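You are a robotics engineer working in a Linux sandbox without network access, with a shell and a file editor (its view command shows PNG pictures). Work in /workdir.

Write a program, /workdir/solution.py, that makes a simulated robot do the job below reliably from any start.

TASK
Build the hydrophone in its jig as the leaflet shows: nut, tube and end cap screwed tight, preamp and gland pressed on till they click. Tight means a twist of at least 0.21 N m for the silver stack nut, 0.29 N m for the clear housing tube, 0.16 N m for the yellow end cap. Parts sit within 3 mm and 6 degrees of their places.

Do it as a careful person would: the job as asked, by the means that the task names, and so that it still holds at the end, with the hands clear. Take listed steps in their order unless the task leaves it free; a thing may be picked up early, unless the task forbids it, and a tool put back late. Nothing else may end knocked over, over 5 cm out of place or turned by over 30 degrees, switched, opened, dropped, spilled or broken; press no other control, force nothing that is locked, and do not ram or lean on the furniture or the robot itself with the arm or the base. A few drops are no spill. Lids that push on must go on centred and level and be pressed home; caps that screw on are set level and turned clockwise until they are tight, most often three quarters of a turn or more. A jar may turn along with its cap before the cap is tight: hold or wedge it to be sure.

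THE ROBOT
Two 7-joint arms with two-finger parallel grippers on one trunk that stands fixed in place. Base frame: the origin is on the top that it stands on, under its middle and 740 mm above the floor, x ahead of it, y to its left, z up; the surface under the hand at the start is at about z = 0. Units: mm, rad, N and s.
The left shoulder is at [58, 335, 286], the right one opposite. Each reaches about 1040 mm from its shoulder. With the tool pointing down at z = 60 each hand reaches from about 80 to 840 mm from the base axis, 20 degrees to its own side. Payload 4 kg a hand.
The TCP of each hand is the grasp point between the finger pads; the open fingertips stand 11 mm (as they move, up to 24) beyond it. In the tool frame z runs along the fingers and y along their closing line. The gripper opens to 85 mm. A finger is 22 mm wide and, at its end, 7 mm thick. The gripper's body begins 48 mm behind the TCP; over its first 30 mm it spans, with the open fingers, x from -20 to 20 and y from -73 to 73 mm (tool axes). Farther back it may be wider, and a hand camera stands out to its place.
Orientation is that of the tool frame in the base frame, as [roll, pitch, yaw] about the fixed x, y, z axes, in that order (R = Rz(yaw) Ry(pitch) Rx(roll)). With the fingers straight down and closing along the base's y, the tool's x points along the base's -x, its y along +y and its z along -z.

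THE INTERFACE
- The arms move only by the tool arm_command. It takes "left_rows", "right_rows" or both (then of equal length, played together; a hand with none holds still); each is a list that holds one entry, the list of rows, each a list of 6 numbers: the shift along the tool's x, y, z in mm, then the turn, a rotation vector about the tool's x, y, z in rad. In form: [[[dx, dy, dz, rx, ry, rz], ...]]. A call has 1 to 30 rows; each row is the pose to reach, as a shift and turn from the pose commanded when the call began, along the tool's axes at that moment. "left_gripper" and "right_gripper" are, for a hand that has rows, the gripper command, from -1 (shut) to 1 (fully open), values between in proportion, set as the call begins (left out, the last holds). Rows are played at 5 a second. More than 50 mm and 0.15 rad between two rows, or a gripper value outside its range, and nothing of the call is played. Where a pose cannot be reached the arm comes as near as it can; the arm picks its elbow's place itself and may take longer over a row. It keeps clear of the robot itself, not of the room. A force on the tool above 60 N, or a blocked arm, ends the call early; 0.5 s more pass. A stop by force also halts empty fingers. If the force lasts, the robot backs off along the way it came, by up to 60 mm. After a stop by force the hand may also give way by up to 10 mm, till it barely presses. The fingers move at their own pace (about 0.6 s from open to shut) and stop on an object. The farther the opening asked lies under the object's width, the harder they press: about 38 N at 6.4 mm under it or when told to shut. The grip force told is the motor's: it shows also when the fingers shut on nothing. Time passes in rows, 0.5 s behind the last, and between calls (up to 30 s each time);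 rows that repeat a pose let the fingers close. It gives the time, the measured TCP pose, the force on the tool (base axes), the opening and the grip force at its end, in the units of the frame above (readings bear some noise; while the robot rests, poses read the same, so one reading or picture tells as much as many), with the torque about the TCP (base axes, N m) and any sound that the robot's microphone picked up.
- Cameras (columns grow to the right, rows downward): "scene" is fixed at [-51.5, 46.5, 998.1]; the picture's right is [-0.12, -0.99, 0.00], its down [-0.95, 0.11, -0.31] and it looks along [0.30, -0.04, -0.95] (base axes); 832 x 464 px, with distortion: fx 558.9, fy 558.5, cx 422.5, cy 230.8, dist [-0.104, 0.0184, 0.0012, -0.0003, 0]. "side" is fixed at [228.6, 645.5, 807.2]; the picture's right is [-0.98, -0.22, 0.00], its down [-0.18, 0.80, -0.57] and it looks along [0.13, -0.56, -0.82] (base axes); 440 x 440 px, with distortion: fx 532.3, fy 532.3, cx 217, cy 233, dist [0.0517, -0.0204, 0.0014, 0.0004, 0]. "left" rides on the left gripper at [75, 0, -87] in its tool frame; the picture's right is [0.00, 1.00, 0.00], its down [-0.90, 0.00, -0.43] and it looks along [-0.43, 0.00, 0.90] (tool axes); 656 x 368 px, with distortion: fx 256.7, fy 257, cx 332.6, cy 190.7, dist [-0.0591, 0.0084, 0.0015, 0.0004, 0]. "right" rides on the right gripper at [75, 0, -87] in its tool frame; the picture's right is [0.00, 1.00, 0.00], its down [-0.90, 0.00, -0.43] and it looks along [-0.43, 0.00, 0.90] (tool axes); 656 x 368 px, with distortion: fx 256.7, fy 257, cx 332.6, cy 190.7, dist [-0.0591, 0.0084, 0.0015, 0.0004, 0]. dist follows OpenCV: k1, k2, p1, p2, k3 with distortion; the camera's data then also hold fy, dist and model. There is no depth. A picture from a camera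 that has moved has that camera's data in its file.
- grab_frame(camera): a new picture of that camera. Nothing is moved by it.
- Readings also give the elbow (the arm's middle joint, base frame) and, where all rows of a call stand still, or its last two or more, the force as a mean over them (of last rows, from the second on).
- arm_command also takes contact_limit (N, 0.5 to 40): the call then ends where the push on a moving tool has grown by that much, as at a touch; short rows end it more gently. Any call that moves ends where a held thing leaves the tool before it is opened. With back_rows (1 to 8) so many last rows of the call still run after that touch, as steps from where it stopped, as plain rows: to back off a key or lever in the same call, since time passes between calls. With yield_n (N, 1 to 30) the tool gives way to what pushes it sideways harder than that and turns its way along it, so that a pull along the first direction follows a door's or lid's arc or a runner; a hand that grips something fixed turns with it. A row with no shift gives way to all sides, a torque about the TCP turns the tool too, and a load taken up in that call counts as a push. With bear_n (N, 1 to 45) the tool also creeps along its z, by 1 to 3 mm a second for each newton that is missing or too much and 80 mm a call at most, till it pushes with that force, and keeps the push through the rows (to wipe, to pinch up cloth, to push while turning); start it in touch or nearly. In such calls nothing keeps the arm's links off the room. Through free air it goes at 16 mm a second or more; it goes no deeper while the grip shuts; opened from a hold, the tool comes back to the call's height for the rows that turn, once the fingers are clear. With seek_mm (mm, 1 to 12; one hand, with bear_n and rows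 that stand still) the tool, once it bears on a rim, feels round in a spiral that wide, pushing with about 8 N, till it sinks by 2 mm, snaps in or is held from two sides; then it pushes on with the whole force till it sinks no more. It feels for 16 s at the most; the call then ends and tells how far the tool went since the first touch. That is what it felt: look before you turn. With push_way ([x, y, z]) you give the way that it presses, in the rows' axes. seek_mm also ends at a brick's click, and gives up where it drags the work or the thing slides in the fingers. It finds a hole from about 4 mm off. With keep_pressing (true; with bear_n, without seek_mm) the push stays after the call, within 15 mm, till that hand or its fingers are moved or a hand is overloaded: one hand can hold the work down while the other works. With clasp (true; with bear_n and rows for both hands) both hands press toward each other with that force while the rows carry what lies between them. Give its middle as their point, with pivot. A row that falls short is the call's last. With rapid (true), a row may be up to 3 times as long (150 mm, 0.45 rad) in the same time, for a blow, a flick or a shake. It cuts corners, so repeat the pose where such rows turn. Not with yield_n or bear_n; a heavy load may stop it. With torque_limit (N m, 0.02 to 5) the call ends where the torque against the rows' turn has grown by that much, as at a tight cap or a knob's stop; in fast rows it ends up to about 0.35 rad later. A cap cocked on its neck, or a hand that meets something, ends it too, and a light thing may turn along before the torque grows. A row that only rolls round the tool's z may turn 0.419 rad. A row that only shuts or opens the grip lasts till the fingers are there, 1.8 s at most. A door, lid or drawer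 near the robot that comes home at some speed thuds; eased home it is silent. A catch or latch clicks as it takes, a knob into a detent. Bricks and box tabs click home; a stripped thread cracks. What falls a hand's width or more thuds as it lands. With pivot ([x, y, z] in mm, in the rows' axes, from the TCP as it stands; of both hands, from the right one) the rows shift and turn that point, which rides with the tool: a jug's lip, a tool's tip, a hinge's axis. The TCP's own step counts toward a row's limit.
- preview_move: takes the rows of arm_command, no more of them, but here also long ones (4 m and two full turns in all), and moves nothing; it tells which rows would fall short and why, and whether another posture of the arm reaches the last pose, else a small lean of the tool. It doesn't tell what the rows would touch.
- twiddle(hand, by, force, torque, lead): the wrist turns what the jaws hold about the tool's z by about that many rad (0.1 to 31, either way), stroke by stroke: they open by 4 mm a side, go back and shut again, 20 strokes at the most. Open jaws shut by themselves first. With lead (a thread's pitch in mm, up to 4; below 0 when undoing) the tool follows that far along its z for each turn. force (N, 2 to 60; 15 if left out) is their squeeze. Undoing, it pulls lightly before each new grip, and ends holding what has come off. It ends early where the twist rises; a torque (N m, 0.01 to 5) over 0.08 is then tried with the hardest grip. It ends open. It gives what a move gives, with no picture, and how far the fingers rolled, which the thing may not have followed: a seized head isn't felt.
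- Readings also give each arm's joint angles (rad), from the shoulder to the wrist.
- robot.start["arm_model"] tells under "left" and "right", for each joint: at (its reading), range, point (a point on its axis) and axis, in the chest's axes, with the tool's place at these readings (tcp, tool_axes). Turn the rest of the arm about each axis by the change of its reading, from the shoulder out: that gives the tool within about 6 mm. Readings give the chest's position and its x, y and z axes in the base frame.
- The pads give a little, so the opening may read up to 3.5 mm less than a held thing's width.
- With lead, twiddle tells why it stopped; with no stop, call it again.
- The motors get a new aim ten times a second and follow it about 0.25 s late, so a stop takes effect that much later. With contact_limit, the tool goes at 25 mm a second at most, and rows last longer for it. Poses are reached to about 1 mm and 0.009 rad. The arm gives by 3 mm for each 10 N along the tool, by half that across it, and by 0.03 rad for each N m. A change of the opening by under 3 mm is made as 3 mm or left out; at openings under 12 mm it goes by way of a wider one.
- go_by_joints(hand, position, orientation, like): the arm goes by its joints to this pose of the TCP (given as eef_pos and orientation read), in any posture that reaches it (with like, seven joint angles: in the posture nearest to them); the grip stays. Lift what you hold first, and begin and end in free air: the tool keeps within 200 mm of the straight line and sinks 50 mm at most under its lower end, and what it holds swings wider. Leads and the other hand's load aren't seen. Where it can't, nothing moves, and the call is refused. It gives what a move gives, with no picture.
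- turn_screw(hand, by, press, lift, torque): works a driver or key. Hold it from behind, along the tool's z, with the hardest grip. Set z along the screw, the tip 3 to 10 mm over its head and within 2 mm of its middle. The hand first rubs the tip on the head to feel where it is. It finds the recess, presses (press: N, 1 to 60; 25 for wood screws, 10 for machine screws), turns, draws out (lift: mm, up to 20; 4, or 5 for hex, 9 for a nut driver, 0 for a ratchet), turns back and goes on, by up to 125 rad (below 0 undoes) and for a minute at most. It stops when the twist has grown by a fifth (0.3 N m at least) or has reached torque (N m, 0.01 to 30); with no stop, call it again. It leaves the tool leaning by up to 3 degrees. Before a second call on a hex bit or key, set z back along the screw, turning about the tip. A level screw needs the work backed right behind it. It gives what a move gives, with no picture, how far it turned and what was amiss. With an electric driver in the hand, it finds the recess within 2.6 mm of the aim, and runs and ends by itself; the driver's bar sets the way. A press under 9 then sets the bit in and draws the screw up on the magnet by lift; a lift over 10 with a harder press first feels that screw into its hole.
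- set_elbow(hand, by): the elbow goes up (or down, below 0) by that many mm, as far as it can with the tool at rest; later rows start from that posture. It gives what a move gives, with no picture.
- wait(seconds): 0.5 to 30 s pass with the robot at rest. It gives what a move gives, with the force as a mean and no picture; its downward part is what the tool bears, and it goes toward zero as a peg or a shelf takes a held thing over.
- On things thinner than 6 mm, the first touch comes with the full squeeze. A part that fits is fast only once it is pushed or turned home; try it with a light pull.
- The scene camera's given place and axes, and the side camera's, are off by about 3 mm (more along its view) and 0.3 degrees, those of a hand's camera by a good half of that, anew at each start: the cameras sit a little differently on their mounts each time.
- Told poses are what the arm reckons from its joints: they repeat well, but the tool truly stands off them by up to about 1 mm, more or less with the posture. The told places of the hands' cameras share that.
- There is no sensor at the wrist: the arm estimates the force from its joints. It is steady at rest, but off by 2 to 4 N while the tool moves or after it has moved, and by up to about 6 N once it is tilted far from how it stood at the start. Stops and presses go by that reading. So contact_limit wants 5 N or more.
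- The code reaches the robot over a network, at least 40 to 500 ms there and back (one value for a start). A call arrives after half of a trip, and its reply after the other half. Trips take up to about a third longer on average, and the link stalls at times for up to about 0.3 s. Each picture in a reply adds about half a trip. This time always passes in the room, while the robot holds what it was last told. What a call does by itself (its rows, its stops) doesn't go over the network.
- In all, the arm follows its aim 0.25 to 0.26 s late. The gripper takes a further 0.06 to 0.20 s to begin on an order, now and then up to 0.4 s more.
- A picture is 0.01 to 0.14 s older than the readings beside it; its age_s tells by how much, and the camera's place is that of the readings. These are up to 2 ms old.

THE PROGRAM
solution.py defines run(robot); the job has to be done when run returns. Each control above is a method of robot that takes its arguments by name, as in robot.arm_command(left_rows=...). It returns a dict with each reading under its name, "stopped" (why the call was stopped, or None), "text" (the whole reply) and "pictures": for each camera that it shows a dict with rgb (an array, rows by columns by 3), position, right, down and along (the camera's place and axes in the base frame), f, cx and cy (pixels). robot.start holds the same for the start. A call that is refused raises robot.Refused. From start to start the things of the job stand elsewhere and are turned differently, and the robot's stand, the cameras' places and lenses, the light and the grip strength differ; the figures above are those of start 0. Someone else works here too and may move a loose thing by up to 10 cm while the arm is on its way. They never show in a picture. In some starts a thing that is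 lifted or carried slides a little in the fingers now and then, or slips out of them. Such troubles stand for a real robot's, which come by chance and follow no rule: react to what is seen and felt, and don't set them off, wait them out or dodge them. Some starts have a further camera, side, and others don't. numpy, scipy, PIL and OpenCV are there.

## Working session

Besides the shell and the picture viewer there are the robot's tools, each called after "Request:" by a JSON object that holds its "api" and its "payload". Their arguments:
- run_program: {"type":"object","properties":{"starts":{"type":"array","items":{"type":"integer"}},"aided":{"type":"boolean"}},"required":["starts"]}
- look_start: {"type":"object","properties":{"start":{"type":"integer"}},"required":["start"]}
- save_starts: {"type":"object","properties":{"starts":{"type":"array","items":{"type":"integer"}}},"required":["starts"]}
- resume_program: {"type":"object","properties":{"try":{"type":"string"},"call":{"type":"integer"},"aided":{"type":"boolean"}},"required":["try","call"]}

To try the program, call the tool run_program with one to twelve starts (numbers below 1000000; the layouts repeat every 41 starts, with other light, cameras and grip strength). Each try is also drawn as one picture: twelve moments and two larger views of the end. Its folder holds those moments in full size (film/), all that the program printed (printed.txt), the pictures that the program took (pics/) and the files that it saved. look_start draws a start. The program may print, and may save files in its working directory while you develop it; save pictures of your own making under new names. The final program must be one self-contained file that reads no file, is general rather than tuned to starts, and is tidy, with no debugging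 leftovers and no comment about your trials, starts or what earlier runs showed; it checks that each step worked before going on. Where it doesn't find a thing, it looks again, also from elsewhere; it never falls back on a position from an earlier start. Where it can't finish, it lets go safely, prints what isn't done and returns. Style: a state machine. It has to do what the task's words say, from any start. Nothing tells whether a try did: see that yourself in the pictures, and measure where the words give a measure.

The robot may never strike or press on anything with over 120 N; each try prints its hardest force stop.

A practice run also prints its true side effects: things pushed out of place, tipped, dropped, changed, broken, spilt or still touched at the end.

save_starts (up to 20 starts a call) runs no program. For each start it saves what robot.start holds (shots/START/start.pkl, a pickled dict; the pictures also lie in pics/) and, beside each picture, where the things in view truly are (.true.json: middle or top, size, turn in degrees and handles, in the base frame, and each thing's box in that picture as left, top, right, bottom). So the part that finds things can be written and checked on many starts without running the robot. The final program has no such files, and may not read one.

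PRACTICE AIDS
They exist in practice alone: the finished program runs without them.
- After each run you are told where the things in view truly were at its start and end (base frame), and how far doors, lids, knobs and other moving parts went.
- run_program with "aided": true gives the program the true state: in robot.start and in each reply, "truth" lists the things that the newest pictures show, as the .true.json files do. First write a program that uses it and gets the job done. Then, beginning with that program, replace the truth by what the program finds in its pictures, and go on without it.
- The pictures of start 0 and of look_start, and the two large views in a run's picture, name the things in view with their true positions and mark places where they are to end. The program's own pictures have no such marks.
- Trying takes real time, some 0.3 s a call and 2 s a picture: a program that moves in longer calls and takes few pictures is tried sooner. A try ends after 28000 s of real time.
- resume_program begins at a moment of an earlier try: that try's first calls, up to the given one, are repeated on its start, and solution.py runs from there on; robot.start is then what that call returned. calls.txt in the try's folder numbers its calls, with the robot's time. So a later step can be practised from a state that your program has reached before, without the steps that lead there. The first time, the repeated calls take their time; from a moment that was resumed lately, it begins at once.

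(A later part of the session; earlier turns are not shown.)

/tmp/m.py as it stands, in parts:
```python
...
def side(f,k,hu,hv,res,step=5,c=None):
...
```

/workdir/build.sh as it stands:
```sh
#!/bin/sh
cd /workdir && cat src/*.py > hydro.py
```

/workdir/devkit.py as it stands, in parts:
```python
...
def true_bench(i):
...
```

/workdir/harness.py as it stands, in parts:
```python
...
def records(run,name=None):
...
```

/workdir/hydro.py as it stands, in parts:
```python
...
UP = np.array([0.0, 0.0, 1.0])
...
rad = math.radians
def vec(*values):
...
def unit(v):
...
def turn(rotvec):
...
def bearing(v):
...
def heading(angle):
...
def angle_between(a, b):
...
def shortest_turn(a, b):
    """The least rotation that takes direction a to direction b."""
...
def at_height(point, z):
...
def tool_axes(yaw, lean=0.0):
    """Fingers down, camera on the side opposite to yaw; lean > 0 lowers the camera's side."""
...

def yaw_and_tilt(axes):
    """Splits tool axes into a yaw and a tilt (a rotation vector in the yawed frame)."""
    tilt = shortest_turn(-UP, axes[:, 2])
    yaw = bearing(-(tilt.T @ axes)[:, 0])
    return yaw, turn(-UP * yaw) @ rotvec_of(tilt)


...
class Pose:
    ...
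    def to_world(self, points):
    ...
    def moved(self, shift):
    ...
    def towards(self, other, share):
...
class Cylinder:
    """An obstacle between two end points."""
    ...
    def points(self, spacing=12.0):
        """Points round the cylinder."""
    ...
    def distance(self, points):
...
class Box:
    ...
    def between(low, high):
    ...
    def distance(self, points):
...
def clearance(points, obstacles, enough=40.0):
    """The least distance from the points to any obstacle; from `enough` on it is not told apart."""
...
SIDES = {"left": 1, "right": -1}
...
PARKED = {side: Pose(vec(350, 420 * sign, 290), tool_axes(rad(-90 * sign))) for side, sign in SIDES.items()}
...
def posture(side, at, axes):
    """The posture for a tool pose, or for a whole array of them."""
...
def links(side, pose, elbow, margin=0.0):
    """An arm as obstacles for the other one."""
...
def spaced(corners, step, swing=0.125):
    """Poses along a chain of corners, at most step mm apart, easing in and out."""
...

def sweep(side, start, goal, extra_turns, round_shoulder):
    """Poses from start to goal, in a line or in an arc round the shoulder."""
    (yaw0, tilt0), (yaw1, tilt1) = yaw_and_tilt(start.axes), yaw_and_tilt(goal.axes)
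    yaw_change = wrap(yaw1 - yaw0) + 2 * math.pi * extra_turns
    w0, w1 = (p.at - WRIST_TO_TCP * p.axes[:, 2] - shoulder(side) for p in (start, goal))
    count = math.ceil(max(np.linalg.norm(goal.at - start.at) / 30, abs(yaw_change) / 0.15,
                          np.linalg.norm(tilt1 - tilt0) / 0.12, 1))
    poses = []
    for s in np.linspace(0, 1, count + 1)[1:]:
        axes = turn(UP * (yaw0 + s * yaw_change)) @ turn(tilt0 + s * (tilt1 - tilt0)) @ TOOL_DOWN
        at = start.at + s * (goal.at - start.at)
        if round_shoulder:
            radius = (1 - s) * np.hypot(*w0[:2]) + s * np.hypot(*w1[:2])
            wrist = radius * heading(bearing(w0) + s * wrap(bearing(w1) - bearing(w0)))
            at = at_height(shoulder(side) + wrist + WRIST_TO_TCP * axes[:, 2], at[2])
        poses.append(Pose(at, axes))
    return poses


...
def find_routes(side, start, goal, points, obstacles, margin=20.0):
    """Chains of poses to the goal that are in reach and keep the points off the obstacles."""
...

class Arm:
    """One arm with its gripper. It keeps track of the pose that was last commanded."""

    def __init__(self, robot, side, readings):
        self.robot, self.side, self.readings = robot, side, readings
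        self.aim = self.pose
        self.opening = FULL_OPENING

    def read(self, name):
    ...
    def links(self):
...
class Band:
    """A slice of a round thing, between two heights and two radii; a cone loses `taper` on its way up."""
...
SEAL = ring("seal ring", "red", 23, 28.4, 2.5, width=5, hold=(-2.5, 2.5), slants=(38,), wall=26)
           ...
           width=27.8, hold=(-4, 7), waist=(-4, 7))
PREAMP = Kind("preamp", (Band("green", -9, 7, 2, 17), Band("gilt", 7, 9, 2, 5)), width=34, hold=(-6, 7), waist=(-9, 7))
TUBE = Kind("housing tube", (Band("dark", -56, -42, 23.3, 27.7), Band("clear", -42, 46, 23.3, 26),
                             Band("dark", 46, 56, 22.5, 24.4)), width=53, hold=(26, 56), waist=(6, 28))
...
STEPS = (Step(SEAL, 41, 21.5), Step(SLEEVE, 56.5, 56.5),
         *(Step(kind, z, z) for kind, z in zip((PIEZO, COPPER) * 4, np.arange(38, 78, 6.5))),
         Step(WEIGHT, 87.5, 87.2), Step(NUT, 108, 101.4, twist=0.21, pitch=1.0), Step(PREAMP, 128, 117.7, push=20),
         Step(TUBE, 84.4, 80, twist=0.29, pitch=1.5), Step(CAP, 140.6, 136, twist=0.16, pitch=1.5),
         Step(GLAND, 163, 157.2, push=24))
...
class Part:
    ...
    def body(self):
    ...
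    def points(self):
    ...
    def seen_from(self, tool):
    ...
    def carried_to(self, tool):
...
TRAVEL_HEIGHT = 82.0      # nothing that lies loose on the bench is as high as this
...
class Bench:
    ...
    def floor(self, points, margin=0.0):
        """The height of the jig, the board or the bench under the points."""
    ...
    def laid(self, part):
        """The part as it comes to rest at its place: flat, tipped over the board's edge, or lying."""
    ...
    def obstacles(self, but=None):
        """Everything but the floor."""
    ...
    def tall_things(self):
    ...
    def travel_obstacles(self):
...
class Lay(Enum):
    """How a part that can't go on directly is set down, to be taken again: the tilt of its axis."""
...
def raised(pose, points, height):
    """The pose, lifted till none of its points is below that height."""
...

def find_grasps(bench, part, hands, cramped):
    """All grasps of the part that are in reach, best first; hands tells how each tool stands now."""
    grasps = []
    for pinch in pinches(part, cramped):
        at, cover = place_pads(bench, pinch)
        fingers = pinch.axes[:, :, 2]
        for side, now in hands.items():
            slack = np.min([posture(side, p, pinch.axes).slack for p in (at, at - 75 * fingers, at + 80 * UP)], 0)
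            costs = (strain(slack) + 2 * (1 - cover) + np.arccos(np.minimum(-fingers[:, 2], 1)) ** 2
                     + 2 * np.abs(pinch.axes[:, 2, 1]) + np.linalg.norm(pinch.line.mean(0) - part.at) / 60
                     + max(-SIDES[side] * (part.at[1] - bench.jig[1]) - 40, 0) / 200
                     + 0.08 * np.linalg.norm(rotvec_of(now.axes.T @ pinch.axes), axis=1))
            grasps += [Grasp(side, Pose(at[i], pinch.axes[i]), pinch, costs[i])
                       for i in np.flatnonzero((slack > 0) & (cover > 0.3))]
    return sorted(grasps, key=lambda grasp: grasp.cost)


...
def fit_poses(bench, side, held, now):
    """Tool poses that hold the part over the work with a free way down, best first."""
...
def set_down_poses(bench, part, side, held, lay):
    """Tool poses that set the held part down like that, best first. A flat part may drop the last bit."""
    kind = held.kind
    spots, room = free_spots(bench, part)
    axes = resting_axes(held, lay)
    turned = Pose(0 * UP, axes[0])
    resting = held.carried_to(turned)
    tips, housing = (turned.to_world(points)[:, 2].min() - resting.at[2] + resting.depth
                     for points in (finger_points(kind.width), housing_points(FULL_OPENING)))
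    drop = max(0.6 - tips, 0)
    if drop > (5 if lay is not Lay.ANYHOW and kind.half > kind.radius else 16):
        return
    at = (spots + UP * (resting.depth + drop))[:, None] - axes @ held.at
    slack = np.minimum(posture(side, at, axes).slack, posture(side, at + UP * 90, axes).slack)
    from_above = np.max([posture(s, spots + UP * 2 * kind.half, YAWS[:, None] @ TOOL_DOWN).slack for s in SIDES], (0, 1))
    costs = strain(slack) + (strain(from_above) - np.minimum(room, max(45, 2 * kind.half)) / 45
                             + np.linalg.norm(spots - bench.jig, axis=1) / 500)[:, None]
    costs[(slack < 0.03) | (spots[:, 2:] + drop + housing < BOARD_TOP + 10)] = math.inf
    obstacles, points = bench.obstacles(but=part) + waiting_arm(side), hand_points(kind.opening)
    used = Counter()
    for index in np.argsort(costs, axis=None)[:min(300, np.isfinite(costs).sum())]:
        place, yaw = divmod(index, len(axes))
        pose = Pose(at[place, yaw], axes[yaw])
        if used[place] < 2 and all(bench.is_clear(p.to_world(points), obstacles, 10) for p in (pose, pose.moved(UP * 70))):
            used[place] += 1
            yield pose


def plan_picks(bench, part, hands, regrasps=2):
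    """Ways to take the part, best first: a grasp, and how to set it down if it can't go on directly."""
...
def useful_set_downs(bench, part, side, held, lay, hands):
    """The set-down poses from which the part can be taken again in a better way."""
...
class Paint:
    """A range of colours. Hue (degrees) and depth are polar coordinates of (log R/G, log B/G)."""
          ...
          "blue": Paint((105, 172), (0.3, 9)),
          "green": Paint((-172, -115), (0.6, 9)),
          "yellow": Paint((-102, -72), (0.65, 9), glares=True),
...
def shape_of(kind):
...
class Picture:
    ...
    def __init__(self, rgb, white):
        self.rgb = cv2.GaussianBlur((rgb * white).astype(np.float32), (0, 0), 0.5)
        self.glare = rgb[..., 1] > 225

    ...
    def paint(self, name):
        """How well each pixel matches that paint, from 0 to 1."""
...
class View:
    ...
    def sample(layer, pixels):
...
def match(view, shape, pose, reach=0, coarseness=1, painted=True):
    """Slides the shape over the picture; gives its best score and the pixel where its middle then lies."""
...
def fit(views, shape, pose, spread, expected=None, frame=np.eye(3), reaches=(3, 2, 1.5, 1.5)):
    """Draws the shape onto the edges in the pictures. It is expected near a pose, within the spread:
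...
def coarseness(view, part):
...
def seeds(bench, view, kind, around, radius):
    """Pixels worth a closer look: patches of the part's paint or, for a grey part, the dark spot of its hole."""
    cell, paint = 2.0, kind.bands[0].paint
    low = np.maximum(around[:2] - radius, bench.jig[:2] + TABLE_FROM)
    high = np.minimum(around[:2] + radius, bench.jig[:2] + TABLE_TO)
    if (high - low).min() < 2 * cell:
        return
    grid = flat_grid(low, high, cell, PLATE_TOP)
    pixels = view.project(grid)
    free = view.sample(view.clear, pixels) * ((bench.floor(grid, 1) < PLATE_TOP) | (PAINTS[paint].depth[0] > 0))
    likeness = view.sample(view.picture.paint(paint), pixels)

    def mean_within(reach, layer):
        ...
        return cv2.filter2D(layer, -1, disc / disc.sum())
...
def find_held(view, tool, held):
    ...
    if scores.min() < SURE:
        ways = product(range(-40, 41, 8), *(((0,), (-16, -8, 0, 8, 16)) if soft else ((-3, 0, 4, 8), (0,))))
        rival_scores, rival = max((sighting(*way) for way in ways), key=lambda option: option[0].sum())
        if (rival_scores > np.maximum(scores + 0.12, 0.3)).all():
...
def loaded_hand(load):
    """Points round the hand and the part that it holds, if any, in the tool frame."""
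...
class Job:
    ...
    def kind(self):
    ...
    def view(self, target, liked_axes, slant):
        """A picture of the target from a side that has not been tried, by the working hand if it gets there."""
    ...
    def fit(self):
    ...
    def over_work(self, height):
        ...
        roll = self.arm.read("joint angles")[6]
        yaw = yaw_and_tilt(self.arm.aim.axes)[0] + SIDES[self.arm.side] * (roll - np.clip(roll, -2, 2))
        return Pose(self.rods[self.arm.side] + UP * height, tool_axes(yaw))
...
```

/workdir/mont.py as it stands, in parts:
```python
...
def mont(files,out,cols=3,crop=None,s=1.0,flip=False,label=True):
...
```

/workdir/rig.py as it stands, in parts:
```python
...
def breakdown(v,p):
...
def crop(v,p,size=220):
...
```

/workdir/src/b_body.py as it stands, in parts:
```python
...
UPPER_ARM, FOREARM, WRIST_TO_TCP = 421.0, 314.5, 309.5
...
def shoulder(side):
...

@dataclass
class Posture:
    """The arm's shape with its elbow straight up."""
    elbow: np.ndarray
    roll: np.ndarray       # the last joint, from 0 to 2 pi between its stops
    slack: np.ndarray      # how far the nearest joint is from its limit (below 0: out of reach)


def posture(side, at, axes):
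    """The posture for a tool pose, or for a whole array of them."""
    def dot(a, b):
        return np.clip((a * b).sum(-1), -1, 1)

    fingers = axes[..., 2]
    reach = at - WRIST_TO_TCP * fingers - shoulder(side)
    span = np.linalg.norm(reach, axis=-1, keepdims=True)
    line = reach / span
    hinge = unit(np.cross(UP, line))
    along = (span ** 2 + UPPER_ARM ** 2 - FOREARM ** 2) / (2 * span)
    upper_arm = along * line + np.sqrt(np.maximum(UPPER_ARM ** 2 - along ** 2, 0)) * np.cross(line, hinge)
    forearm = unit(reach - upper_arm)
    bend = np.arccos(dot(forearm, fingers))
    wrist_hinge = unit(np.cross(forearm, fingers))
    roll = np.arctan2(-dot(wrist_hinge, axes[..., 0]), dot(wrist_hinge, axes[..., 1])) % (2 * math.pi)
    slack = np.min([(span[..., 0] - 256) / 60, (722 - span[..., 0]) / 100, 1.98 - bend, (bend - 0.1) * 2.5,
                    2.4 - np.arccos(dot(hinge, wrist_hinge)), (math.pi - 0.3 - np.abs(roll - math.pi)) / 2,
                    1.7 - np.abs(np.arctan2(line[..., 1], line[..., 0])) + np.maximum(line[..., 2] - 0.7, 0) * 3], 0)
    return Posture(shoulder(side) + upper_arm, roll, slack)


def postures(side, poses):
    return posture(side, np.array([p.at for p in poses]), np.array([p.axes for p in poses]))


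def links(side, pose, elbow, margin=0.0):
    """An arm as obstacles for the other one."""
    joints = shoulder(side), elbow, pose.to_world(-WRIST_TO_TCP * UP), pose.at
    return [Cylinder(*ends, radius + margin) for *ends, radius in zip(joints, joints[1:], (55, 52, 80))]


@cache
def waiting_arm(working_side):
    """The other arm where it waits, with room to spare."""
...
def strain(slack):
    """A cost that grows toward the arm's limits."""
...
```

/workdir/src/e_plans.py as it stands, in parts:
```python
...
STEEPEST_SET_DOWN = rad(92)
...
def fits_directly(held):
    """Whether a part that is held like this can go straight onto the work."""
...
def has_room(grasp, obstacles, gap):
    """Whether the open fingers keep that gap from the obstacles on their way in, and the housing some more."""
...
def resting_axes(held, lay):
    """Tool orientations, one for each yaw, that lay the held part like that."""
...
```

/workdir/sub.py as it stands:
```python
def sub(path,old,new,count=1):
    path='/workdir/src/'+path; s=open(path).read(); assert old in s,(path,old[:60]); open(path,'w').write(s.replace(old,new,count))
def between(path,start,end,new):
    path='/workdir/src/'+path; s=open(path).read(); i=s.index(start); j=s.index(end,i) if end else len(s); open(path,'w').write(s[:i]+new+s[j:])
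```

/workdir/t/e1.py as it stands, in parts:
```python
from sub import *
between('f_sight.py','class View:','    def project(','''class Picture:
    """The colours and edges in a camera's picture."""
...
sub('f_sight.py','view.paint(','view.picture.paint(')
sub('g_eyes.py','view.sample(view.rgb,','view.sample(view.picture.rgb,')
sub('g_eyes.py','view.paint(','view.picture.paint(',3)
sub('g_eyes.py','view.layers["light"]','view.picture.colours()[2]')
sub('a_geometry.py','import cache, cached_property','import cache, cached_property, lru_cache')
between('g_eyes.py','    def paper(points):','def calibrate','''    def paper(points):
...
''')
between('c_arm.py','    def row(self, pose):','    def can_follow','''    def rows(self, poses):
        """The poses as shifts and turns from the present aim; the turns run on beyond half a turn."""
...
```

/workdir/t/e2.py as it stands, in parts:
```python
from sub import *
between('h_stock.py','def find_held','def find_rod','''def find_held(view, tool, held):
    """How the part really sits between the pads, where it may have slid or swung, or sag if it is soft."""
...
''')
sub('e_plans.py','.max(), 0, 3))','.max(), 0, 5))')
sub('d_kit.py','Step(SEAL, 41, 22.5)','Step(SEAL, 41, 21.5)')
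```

```bash
cd /workdir; export OMP_NUM_THREADS=1; cat > /tmp/n.py <<'E'
from harness import *; from rig import *
ims=[]
for run,n in (('027_start46',82),('027_start49',68)):
  for head,load in records(run,'find_held'):
    if head['n']==n:
        v,tool,held=load(); shape=shape_of(SEAL); pads=held.at*vec(1,0,1); R=[]
        for swing,sag in product(range(-40,41,8),(-16,-8,0,8,16)):
            swung = turn(vec(0, rad(swing), 0)) @ turn(np.cross(held.axis, vec(0, rad(sag), 0)))
            guess = Part(held.kind, pads + swung @ (held.at - pads), swung @ held.axis).carried_to(tool)
            rough=coarseness(v,guess)
            pose = fit([v], shape, guess.pose, vec(0.7, 0.3, 1.2, .1, 0.04, .1), frame=tool.axes,reaches=(rough + 2, rough + 2, 3, 2, 2, 1.5))
            R.append((round(match(v,shape,pose)[0],2),round(match(v,shape,pose,painted=False)[0],2),swing,sag,Part(SEAL,pose.at,pose.axes[:,2])))
        R.sort(key=lambda r:-r[0]); print([r[:4] for r in R[:3]],rough,(R[0][4].seen_from(tool).at-held.at).round(1),math.degrees(R[0][4].tilt)); ims.append(crop(v,R[0][4],400))
for head,load in records('027_start47','find_on_work'):
    if head['n']==413:
        v,done,rod=load(); p=Part(PREAMP,rod+UP*118,UP); print(breakdown(v,p)); ims.append(crop(v,p,400))
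mont(ims,'v/a.png',3)
E
python - < /tmp/n.py
```

```text
[(np.float32(0.19), np.float32(0.27), -16, 0), (np.float32(0.19), np.float32(0.22), -8, 8), (np.float32(0.15), np.float32(0.21), -16, 8)] 4 [-0.2 -0.1  0.4] 14.672832251315821
[(np.float32(0.24), np.float32(0.28), 8, 0), (np.float32(0.23), np.float32(0.26), 0, -8), (np.float32(0.19), np.float32(0.25), 16, 8)] 4 [ 0.3 -0.   0.5] 7.32033161932655
edge 0.53 clear 1.00 green 0.36 (h-146 d0.28 l227) gilt 0.00 (h-137 d0.06 l243)
```

View /workdir/v/a.png

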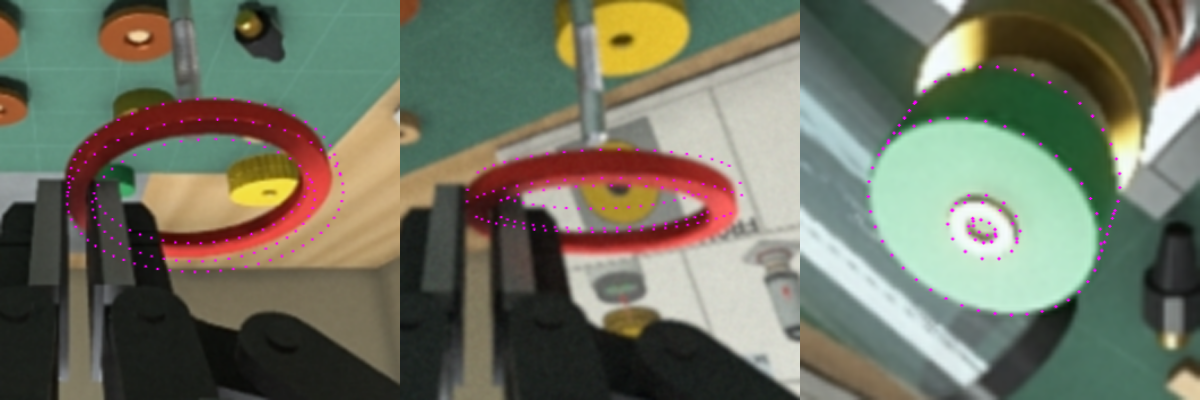

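```bash
cd /workdir; export OMP_NUM_THREADS=1; cat > /tmp/p.py <<'E'
from sub import *
sub('d_kit.py','Band("gilt", 7, 9, 2, 5)), width=34, hold=(-6, 7), waist=(-9, 7))','Band("brass", 7, 9, 2, 5)),\n              width=34, hold=(-6, 7), waist=(-9, 7))')
sub('f_sight.py','Paint((-172, -115), (0.6, 9))','Paint((-172, -115), (0.6, 9), glares=True)')
sub('f_sight.py','self.glare = rgb[..., 1] > 225','self.glare = rgb[..., 1] > 215')
sub('h_stock.py','''        ways = product(range(-40, 41, 8), *(((0,), (-16, -8, 0, 8, 16)) if soft else ((-3, 0, 4, 8), (0,))))
''','''        ways = (product(range(-24, 25, 6), (-2, 1, 4), (-10, 0, 10)) if soft
                else product(range(-40, 41, 8), (-3, 0, 4, 8), (0,)))
''')
sub('g_eyes.py','''    likeness = view.sample(view.picture.paint(paint), pixels)
''','''    likeness = view.sample(view.picture.paint(paint), pixels)
''')
E
python - < /tmp/p.py; ./build.sh
cat > t/pl.py <<'E'
import sys,time,os
from hydro import *
from devkit import *
from shotlib import *
def routes(b,side,a,g,load): 
    o='left' if side=='right' else 'right'
    return any(find_routes(side,a,g,loaded_hand(load),b.travel_obstacles()+links(o,PARKED[o],posture(o,PARKED[o].at,PARKED[o].axes).elbow)))
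def via(b,side,a,g,load):
    if routes(b,side,a,g,load): return ''
    for yaw in (90,180,270):
        h=Pose(vec(370,200*SIDES[side],280),tool_axes(rad(yaw)))
        if routes(b,side,a,h,load) and routes(b,side,h,g,load): return '~'
    return '!'
def risen(b,pose,load):
    pts=pose.to_world(loaded_hand(load)); lift=max(TRAVEL_HEIGHT-pts[:,2].min(),0)
    while clearance(pts+UP*lift,b.tall_things())<12: lift+=4
    return pose.moved(UP*lift)
def bring(b,p,stop_upright=False):
    out=''; t=time.process_time()
    for _ in range(4):
        for g,lay in islice(plan_picks(b,p,PARKED),12):
            r=via(b,g.side,PARKED[g.side],g.hover,None)
            if r!='!': break
            out+='x'
        else: return out+'[NONE]',False
        ln=math.degrees(angle_between(g.pose.axes[:,2],-UP)); out+=g.side[0]+r+(f'{ln:.0f}' if ln>1 else '')+('*' if g.pinch.opening-g.pinch.width<7.5 else '')
        b.loose.remove(p); up=risen(b,g.pose,g.held)
        if lay is None:
            r=next((r for r in (via(b,g.side,up,q,g.held) for q in islice(fit_poses(b,g.side,g.held,up),8)) if r!='!'),'!'); out+=r; break
        req=b,p,g.side,g.held
        for q in chain(useful_set_downs(*req,lay,PARKED) if lay is not Lay.ANYHOW else (),*(islice(set_down_poses(*req,l),5) for l in (lay,Lay.ANYHOW))):
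            r=via(b,g.side,up,raised(q,loaded_hand(g.held),TRAVEL_HEIGHT),g.held)
            if r!='!': break
            out+='x'
        else: return out+'[NO SET]',False
        p=g.held.carried_to(q)
        if .1<abs(p.axis[2])<.99: p=replace(p,axis=UP*np.sign(p.axis[2]) if p.kind.half<p.kind.radius else unit(p.axis*vec(1,1,0)))
        if p.kind.either_way and p.axis[2]<0: p=replace(p,axis=-p.axis)
        p=b.laid(p); b.loose.append(p); out+='>'+lay.name[0]+r+' '
        if stop_upright and p.tilt<.1: out+=str((p.at-b.jig)[:2].round()); break
    else: return out+'[LOOP]',False
    dt=time.process_time()-t
    return out+(f'({dt:.0f}s)' if dt>6 else ''),'!' not in out
if os.environ.get('MODE','lay')=='lay':
  for i in range(int(os.environ.get('A',0)),20,int(os.environ.get('N',1))):
    b=true_bench(i); out=f'{i:2d} '+bring(b,next(q for q in b.loose if q.kind is TUBE),True)[0]+' | '
    for k,st in enumerate(STEPS):
        b.done=k; s,ok=bring(b,min((q for q in b.loose if q.kind is st.kind),key=lambda q:np.linalg.norm(q.at-b.jig)))
        if len(s)>1 and not(k==0 and len(s)==3): out+=f'{st.kind.name.split()[-1][:3]}:{s} '
    print(out,flush=True)
E
(A=0 N=2 python - < t/pl.py > /tmp/a0.txt 2>&1 &); A=1 N=2 python - < t/pl.py; sleep 10; cat /tmp/a0.txt
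```

```text
 1 l24>U [110. -50.] | 
 3 l24>U [-190. -110.] | wei:r12>U l 
 5 r35>U [ -70. -440.] | 
 7 lxx>U [ 110. -140.] | gla:r! 
 9 l35>U [110. 370.] | nut:r35>U l pre:r24>U l 
11 r12>L r12xxxxxxxxx>U~ l24>U~ [ 110. -440.](9s) | wei:r12>U r nut:l~ 
13 r35>U [-190.  -20.] | rin:r12>U l pre:r24>U l 
15 l35>U [-190. -200.] | 
17 l35>U [ -10. -260.] | sle:l35>U~ r nut:r45>U~ l pre:r35>U l 
19 r12xx>U~ [110. 430.] | sle:l24>U r rin:l12>U l wei:l>U r 
 0 l35*>U [ 110. -350.] | sle:l24>U r wei:r12>U r pre:l24>U l gla:l24*>L r! 
 2 l12>U~ [  80. -440.] | pre:r12>U l 
 4 l35>U [ 110. -410.] | sle:l12>U l pre:r24>U l gla:l15*! 
 6 r12xx>U [-190.  130.] | pre:r24>U r gla:r15*~ 
 8 l24>U [-190.  -80.] | wei:r24>U l pre:r35>U l gla:r*>L r 
10 lxxx>U l35>U [110. 370.] | pre:r24>U r cap:r11 gla:r12>L r 
12 l35>U [-190.  -80.] | wei:r35>U~ l nut:r12>U r 
14 l12>U [110. 250.] | sle:l12>U l 
16 l24>U [110. 370.] | sle:l35>U~ l wei:r23 
18 l24>U [ 110. -440.] | 
```

```bash
cd /workdir; export OMP_NUM_THREADS=1; cat > /tmp/n.py <<'E'
import os; os.environ['MODE']='none'
exec(open('t/pl.py').read())
_via=via; seen=Counter()
def via(b,side,a,g,load):
    r=_via(b,side,a,g,load)
    if r=='!' and seen[i]<3:
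        seen[i]+=1
        o='left' if side=='right' else 'right'; obs=b.travel_obstacles()+links(o,PARKED[o],posture(o,PARKED[o].at,PARKED[o].axes).elbow); pts=loaded_hand(load)
        def d(p):
            c=[float(x.distance(p.to_world(pts)).min()) for x in obs]; y,t=yaw_and_tilt(p.axes); s=posture(side,p.at,p.axes)
            return f'{p.at.round()} yaw {math.degrees(y):.0f} tilt {np.degrees(t[:2]).round()} roll {s.roll:.1f} slack {s.slack:.2f} clr {min(c):.0f}#{np.argmin(c)}'
        H=[Pose(vec(370,200*SIDES[side],280),tool_axes(rad(y))) for y in (90,180,270)]
        print(i,side[0],d(a),'->',d(g),[int(routes(b,side,a,h,load)) for h in H],[int(routes(b,side,h,g,load)) for h in H])
    return r
for i in (7,10,11,6,19,4,0):
    b=true_bench(i)
    if i in(7,10,11,6,19): bring(b,next(q for q in b.loose if q.kind is TUBE),True)
    if i in(7,4,0): seen[i]=0; b.done=14; b.loose=[q for q in b.loose if q.kind is GLAND]; bring(b,b.loose[0])
E
python - < /tmp/n.py | sed 's/\. / /g; s/  */ /g; s/\.\]/]/g'
```

```text
7 l [448 322 120] yaw 122 tilt [0 0] roll 2.2 slack 0.93 clr 20#0 -> [407 318 155] yaw 135 tilt [-0 91] roll 5.8 slack 0.11 clr 20#0 [1, 1, 1] [0, 0, 0]
7 l [448 322 120] yaw 122 tilt [0 0] roll 2.2 slack 0.93 clr 20#0 -> [407 318 155] yaw 135 tilt [-0 91] roll 5.8 slack 0.11 clr 20#0 [1, 1, 1] [0, 0, 0]
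7 r [ 429 -201 106] yaw -131 tilt [-0 -0] roll 3.7 slack 1.17 clr 20#0 -> [292 67 180] yaw 150 tilt [ 0 90] roll 0.5 slack 0.07 clr 12#16 [1, 1, 1] [0, 0, 0]
7 r [ 429 -201 106] yaw -131 tilt [-0 -0] roll 3.7 slack 1.17 clr 20#0 -> [305 45 180] yaw -90 tilt [ 0 90] roll 0.4 slack 0.04 clr 12#16 [1, 1, 1] [0, 0, 0]
10 l [520 249 120] yaw 155 tilt [0 0] roll 2.9 slack 1.13 clr 20#0 -> [430 189 155] yaw 120 tilt [-0 90] roll 5.8 slack 0.09 clr 20#0 [1, 1, 1] [0, 0, 0]
10 l [520 249 120] yaw 155 tilt [0 0] roll 2.9 slack 1.13 clr 20#0 -> [430 189 155] yaw 120 tilt [-0 90] roll 5.8 slack 0.09 clr 20#0 [1, 1, 1] [0, 0, 0]
10 l [520 249 120] yaw 155 tilt [0 0] roll 2.9 slack 1.13 clr 20#0 -> [430 219 155] yaw 120 tilt [-0 90] roll 5.9 slack 0.05 clr 20#0 [1, 1, 1] [0, 0, 0]
11 r [ 97 165 118] yaw -15 tilt [ -0 -12] roll 4.3 slack 0.08 clr 20#0 -> [299 453 157] yaw -60 tilt [ 0 78] roll 5.3 slack 0.33 clr 5#14 [1, 1, 1] [0, 0, 0]
11 r [ 97 165 118] yaw -15 tilt [ -0 -12] roll 4.3 slack 0.08 clr 20#0 -> [387 452 157] yaw -75 tilt [ 0 78] roll 5.4 slack 0.28 clr 14#14 [1, 1, 1] [0, 0, 0]
11 r [ 97 165 118] yaw -15 tilt [ -0 -12] roll 4.3 slack 0.08 clr 20#0 -> [357 452 157] yaw -75 tilt [ 0 78] roll 5.5 slack 0.24 clr 10#14 [1, 1, 1] [0, 0, 0]
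6 r [463 -10 119] yaw 167 tilt [ 0 -12] roll 2.4 slack 0.81 clr 20#0 -> [289 402 157] yaw -60 tilt [-0 79] roll 5.5 slack 0.24 clr 19#14 [1, 1, 1] [0, 0, 0]
6 r [463 -10 119] yaw 167 tilt [ 0 -12] roll 2.4 slack 0.81 clr 20#0 -> [287 432 157] yaw -75 tilt [-0 79] roll 5.7 slack 0.12 clr 13#14 [1, 1, 1] [0, 0, 0]
19 r [465 58 119] yaw 166 tilt [ 0 -12] roll 2.3 slack 0.73 clr 20#0 -> [259 482 157] yaw -60 tilt [-0 79] roll 5.3 slack 0.32 clr -1#14 [1, 1, 1] [0, 0, 0]
19 r [465 58 119] yaw 166 tilt [ 0 -12] roll 2.3 slack 0.73 clr 20#0 -> [457 486 157] yaw -150 tilt [-0 79] roll 1.0 slack 0.33 clr -1#14 [1, 1, 1] [0, 0, 0]
4 l [412 -61 119] yaw -106 tilt [-15 -0] roll 5.2 slack 0.41 clr 14#15 -> [360 29 186] yaw -105 tilt [ -0 -90] roll 3.2 slack 0.39 clr 12#16 [0, 0, 0] [1, 1, 1]
4 l [412 -61 119] yaw -106 tilt [-15 -0] roll 5.2 slack 0.41 clr 14#15 -> [355 30 186] yaw -90 tilt [ -0 -90] roll 2.9 slack 0.41 clr 12#16 [0, 0, 0] [1, 1, 1]
4 l [412 -61 119] yaw -106 tilt [-15 -0] roll 5.2 slack 0.41 clr 14#15 -> [365 27 186] yaw -120 tilt [ -0 -90] roll 3.4 slack 0.28 clr 12#16 [0, 0, 0] [1, 1, 1]
0 r [417 -18 107] yaw -135 tilt [-0 -0] roll 3.2 slack 0.98 clr 20#0 -> [291 68 180] yaw 150 tilt [ 0 90] roll 0.5 slack 0.07 clr 12#16 [1, 1, 1] [0, 0, 0]
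0 r [417 -18 107] yaw -135 tilt [-0 -0] roll 3.2 slack 0.98 clr 20#0 -> [305 44 180] yaw -90 tilt [ 0 90] roll 0.4 slack 0.04 clr 12#16 [1, 1, 1] [0, 0, 0]
```

```bash
cd /workdir; export OMP_NUM_THREADS=1; cat > /tmp/p.py <<'E'
from sub import *
between('b_body.py','''@dataclass
class Posture:''','def postures','''@dataclass
class Posture:
    """The arm's shape with its elbow straight up."""
    elbow: np.ndarray
    joints: np.ndarray     # the wrist's distance, bearing and height from the shoulder; its twist, bend and roll
    slack: np.ndarray      # how far the nearest joint is from its limit (below 0: out of reach)


def fold(reach):
    """The upper arm, the forearm's direction and the elbow's hinge that put the wrist there from the shoulder."""
    span = np.linalg.norm(reach, axis=-1, keepdims=True)
    hinge = unit(np.cross(UP, reach))
    along = (span ** 2 + UPPER_ARM ** 2 - FOREARM ** 2) / (2 * span)
    upper_arm = (along * reach + np.sqrt(np.maximum(UPPER_ARM ** 2 - along ** 2, 0)) * np.cross(reach, hinge)) / span
    return upper_arm, unit(reach - upper_arm), hinge


def posture(side, at, axes):
    """The posture for a tool pose, or for a whole array of them."""
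    def dot(a, b):
        return np.clip((a * b).sum(-1), -1, 1)

    fingers = axes[..., 2]
    reach = at - WRIST_TO_TCP * fingers - shoulder(side)
    upper_arm, forearm, hinge = fold(reach)
    wrist_hinge = unit(np.cross(forearm, fingers))
    x, y, height = np.moveaxis(reach, -1, 0)
    span, swing = np.linalg.norm(reach, axis=-1), np.arctan2(y, x)
    twist = np.arctan2(dot(np.cross(forearm, hinge), wrist_hinge), dot(hinge, wrist_hinge))
    bend = np.arccos(dot(forearm, fingers))
    roll = np.arctan2(-dot(wrist_hinge, axes[..., 0]), dot(wrist_hinge, axes[..., 1])) % (2 * math.pi)
    slack = np.min([(span - 256) / 60, (722 - span) / 100, 1.7 - np.abs(swing) + np.maximum(height / span - 0.7, 0) * 3,
                    2.4 - np.abs(twist), 1.98 - bend, (bend - 0.1) * 2.5,
                    (math.pi - 0.3 - np.abs(roll - math.pi)) / 2], 0)
    return Posture(shoulder(side) + upper_arm, np.stack([np.hypot(x, y), swing, height, twist, bend, roll], -1), slack)


def tool_pose(side, joints):
    """The tool pose for the joints of a posture."""
    distance, swing, height, twist, bend, roll = joints
    reach = distance * heading(swing) + UP * height
    _, forearm, hinge = fold(reach)
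    axes = np.column_stack([np.cross(hinge, forearm), hinge, forearm])
    axes = axes @ turn(UP * twist) @ turn(vec(0, bend, 0)) @ turn(-UP * roll)
    return Pose(shoulder(side) + reach + WRIST_TO_TCP * axes[:, 2], axes)


''')
between('c_arm.py','def sweep(','class Arm','''def straight(side, start, goal):
    """Poses on the shortest way from start to goal."""
    return spaced([start, goal], 30)


def swept(side, start, goal):
    """Poses from start to goal with the joints turning evenly, which keeps them off their stops.
    The tool is kept from dipping on the way."""
    first, last = postures(side, [start, goal]).joints
    count = math.ceil(np.abs((last - first) / vec(30, 0.06, 30, 0.12, 0.1, 0.15)).max() + 1e-3)
    poses = [(share, tool_pose(side, first + share * (last - first))) for share in np.linspace(0, 1, count + 1)[1:]]
    return [pose.moved(UP * max(start.towards(goal, share).at[2] - pose.at[2], 0)) for share, pose in poses]


def within_reach(side, poses):
    """Whether the arm can run through the poses with its elbow up; the first may be strained."""
    shapes = postures(side, poses)
    return (shapes.slack.min() >= min(shapes.slack[0], 0) - 0.03
            and np.abs(np.diff(shapes.joints[:, 3:], axis=0)).max() < 0.7)


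def find_routes(side, start, goal, points, obstacles, margin=20.0):
    """Chains of poses to the goal that are in reach and keep the points off the obstacles."""
    ends = np.array([clearance(p.to_world(points), obstacles) for p in (start, goal)])
    if ends[1] < 0:
        return
    level = max(start.at[2], goal.at[2])
    for height in [None] + [level + rise for rise in (0, 50, 100, 160, 230) if level + rise < 420]:
        first, last = ((p if height is None else Pose(at_height(p.at, height), p.axes)) for p in (start, goal))
        for way in (straight, swept):
            poses = [start] + spaced([start, first], 25) + way(side, first, last) + spaced([last, goal], 25)
            away = np.array([[np.linalg.norm((p.at - end.at)[:2]) for end in (start, goal)] for p in poses])
            needs = np.minimum((ends + 0.1 * away - 2).min(1), margin)
            if within_reach(side, poses) and all(clearance(p.to_world(points), obstacles, margin) >= need
                                                 for p, need in zip(poses, needs)):
                yield poses


''')
between('a_geometry.py','def yaw_and_tilt','''@dataclass
class Pose''','''def yaw_of(axes):
    """The yaw of a tool, once its fingers are turned straight down."""
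    return bearing(-(shortest_turn(axes[:, 2], -UP) @ axes)[:, 0])


''')
sub('j_job.py','yaw_and_tilt(self.arm.aim.axes)[0]','yaw_of(self.arm.aim.axes)')
sub('e_plans.py','''    costs = strain(slack) + (strain(from_above) - np.minimum(room, max(45, 2 * kind.half)) / 45
                             + np.linalg.norm(spots - bench.jig, axis=1) / 500)[:, None]
''','''    liked_room, liked_distance = (90, 340) if kind is TUBE else (45, 0)
    costs = strain(slack) + (strain(from_above) + crossing(bench, side, spots) - np.minimum(room, liked_room) / 45
                             + np.abs(np.linalg.norm(spots - bench.jig, axis=1) - liked_distance) / 300)[:, None]
''')
sub('e_plans.py','''                     + max(-SIDES[side] * (part.at[1] - bench.jig[1]) - 40, 0) / 200
''','''                     + crossing(bench, side, part.at)
''')
sub('e_plans.py','def find_grasps(','''def crossing(bench, side, places):
    """A cost for reaching over to the other arm's side."""
    return np.maximum(-SIDES[side] * (places[..., 1] - bench.jig[1]) - 40, 0) / 200


def find_grasps(''')
E
python - < /tmp/p.py; ./build.sh; python - <<'E'
from hydro import *
for yaw,lean in((1,.3),(2.5,-.8),(4,1.2)):
    p=Pose(vec(400,100,150),tool_axes(yaw,lean)); q=tool_pose('left',posture('left',p.at,p.axes).joints); print(np.abs(q.at-p.at).max().round(5),np.abs(q.axes-p.axes).max().round(5))
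E
(A=0 N=2 python - < t/pl.py > /tmp/a0.txt 2>&1 &); A=1 N=2 python - < t/pl.py; sleep 10; cat /tmp/a0.txt
```

```text
0.0 0.0
0.0 0.0
0.0 0.0
 1 l24>U [110. 250.] | 
 3 l24>U [-190. -110.] | wei:r12>U l nut:l~ 
 5 r35>U [ -70. -410.] | 
 7 l>U [110. 250.] | 
 9 l35>U [110. 340.] | nut:r35>U r pre:r24>U r 
11 r12>L r12xxxxxxxxx>U r24>U [-190.  100.](7s) | wei:r12>U r nut:l~ 
13 r35>U [ 110. -410.] | rin:r12>U r pre:r24>U r 
15 l35>U [110. 340.] | 
17 l35>U [-190. -140.] | sle:l35>U r nut:r35>U r pre:r35>U r 
19 r12>U [-190.  130.] | sle:l24>U r rin:l12>U l wei:l>U l 
 0 l35*>U [110. 340.] | sle:l24>U l wei:r12>U r pre:l24>U r gla:l24*>L r 
 2 l12>U [110. 340.] | pre:r12>U r 
 4 l35>U [110. 340.] | sle:l12>U l pre:r24>U r gla:l15* 
 6 r12>U [-190.  100.] | pre:r24>U r gla:r15* 
 8 l24>U [-190.  -80.] | rin:l~ wei:r24>U r pre:r35>U r gla:r*>L r 
10 l>U [ 80. 220.] | pre:r24>U r cap:r11 gla:r12>L r 
12 l35>U [110. 340.] | rin:l~ wei:r35>U r nut:r12>U r 
14 l12>U [110. 250.] | sle:l12>U l 
16 l24>U [110. 340.] | sle:l35>U r wei:r23 
18 l24>U [110. 340.] | 
```

```bash
cd /workdir; export OMP_NUM_THREADS=1; cat > /tmp/p.py <<'E'
from sub import *
between('e_plans.py','def plan_picks','def useful_set_downs','''def plan_picks(bench, part, hands, regrasps=2):
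    """Ways to take the part, best first: a grasp, and how to set it down if it can't go on directly."""
    obstacles = {side: bench.obstacles(but=part) + waiting_arm(side) for side in hands}

    @cache
    def grasps(cramped):
        return find_grasps(bench, part, hands, cramped) if regrasps > 1 or not cramped else []

    def roomy(options, gap):
        return (grasp for grasp in options if has_room(grasp, obstacles[grasp.side], gap))

    def direct(cramped):
        for gap in (6, 2):
            for grasp in roomy((grasp for grasp in grasps(cramped) if fits_directly(grasp.held)), gap):
                if any(fit_poses(bench, grasp.side, grasp.held, grasp.pose)):
                    yield grasp, None

    def staged(cramped, lay):
        leans = {grasp: angle_between(resting_axes(grasp.held, lay)[0][:, 2], -UP) for grasp in grasps(cramped)}
        ranked = sorted((g for g in leans if leans[g] < STEEPEST_SET_DOWN), key=lambda g: g.cost + 0.7 * leans[g] ** 2)
        for grasp in islice(roomy(ranked, 2), 4 * regrasps):
            if any(useful_set_downs(bench, part, grasp.side, grasp.held, lay, hands)):
                yield grasp, lay

    for tight in (False, True):
        yield from direct(tight)
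        if regrasps > 0 and part.kind.stands:
            yield from staged(tight, Lay.UPRIGHT)
    if regrasps > 1:
        for tight in (False, True) if part.tilt > rad(45) else ():
            yield from staged(tight, Lay.LYING)
        for tight, least_gap in ((False, 2), (True, 2), (True, -1.5)):
            yield from ((grasp, Lay.ANYHOW) for grasp in roomy(grasps(tight), least_gap))


''')
E
python - < /tmp/p.py; ./build.sh; cat > t/drop.py <<'E'
import os; os.environ['MODE']='none'
exec(open('t/pl.py').read())
A=int(os.environ.get('A',0)); tot=Counter(); T0=time.time()
for trial in [int(x) for x in os.environ['I'].split()] if 'I' in os.environ else range(A,int(os.environ.get('M',160)),2):
    if time.time()-T0>500: break
    rng=np.random.default_rng(trial); b=true_bench(trial%20); k=trial//2%15; K=STEPS[k].kind
    tube=next(q for q in b.loose if q.kind is TUBE); b.loose.remove(tube); b.loose.append(Part(TUBE,b.jig+vec(110,340,56),UP))
    for st in STEPS[:k+1]: p0=min((q for q in b.loose if q.kind is st.kind),key=lambda q:np.linalg.norm(q.at-b.jig)); b.loose.remove(p0)
    b.done=k
    while True:
        mode=rng.choice(['flat','edge','lean','flip'],p=[.3,.25,.3,.15]); az=heading(rng.uniform(0,6.3)); at=p0.at+rng.normal(0,35,3)
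        if K.half>K.radius: ax=az if mode in('edge','lean') or not K.stands else UP*(1 if mode=='flat' or K.either_way else -1)
        else: ax={'flat':UP,'flip':UP if K.either_way else -UP,'edge':az,'lean':unit(UP+az*rng.uniform(.25,1.2))}[mode]
        p=b.laid(Part(K,at,ax)); pts=np.vstack([p.body.points(4),Cylinder(p.body.foot,p.body.head,K.radius*(.85 if K.wall else .5)).points(4)]); c=clearance(pts+UP*.5,b.obstacles()); fl=(pts[:,2]-b.floor(pts)).min()
        if c>-.5 and fl>-.5 and (c<1.5 or mode!='lean' and rng.random()<.08): break
    b.loose.append(p); s,ok=bring(b,p); tot[ok]+=1
    if not ok or s.count('>')>1+(p.tilt>2) or 's)' in s or '>A' in s: print(trial,K.name,mode,(p.at-b.jig).round(),round(math.degrees(p.tilt)),s,flush=True)
print(dict(tot))
E
(A=0 python - < t/drop.py > /tmp/a0.txt 2>&1 &); A=1 python - < t/drop.py; sleep 20; cat /tmp/a0.txt
```

```text
3 sleeve edge [-95. 250.  15.] 90 l24*>A r>L r24>U r(8s)
5 piezo ring edge [ 31. 227.  26.] 90 l35*>L r35>U r
21 stack nut lean [-177. -304.   12.] 23 [NONE]
61 seal ring edge [70. 83. 37.] 90 l*>A l*>A l*>A l*>A [LOOP]
63 sleeve edge [-205.  216.    6.] 90 r>L r24>U r
69 piezo ring lean [-54. 210.  19.] 23 r23*>A r
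81 stack nut edge [ -91. -228.   23.] 90 r28*>L r35>U l
99 piezo ring edge [-68. 194.  26.] 90 l12*>L l35>U r
121 seal ring edge [ 77. 144.  37.] 90 l*>A l*>A l*>A l*>A [LOOP]
143 preamp edge [  20. -400.   17.] 90 r>L l35>U l
151 seal ring edge [ 50. 164.  37.] 90 l*>A r*>A r12*>A r*>A [LOOP]
157 contact ring lean [-20. -41.  34.] 42 l18*>A r
{True: 76, False: 4}
2 sleeve edge [-67. 391.   6.] 90 l12>A r>A r>A l>A [LOOP]
4 piezo ring lean [-19. 183.  22.] 36 l36*>A r
30 seal ring edge [ 94. 156.  37.] 90 l*>A r*>A r*>A r*>A [LOOP]
40 contact ring edge [-102. -129.   28.] 90 r*>L r35>U r
50 stack nut edge [-202. -142.   14.] 90 l12>L l35>U r
```

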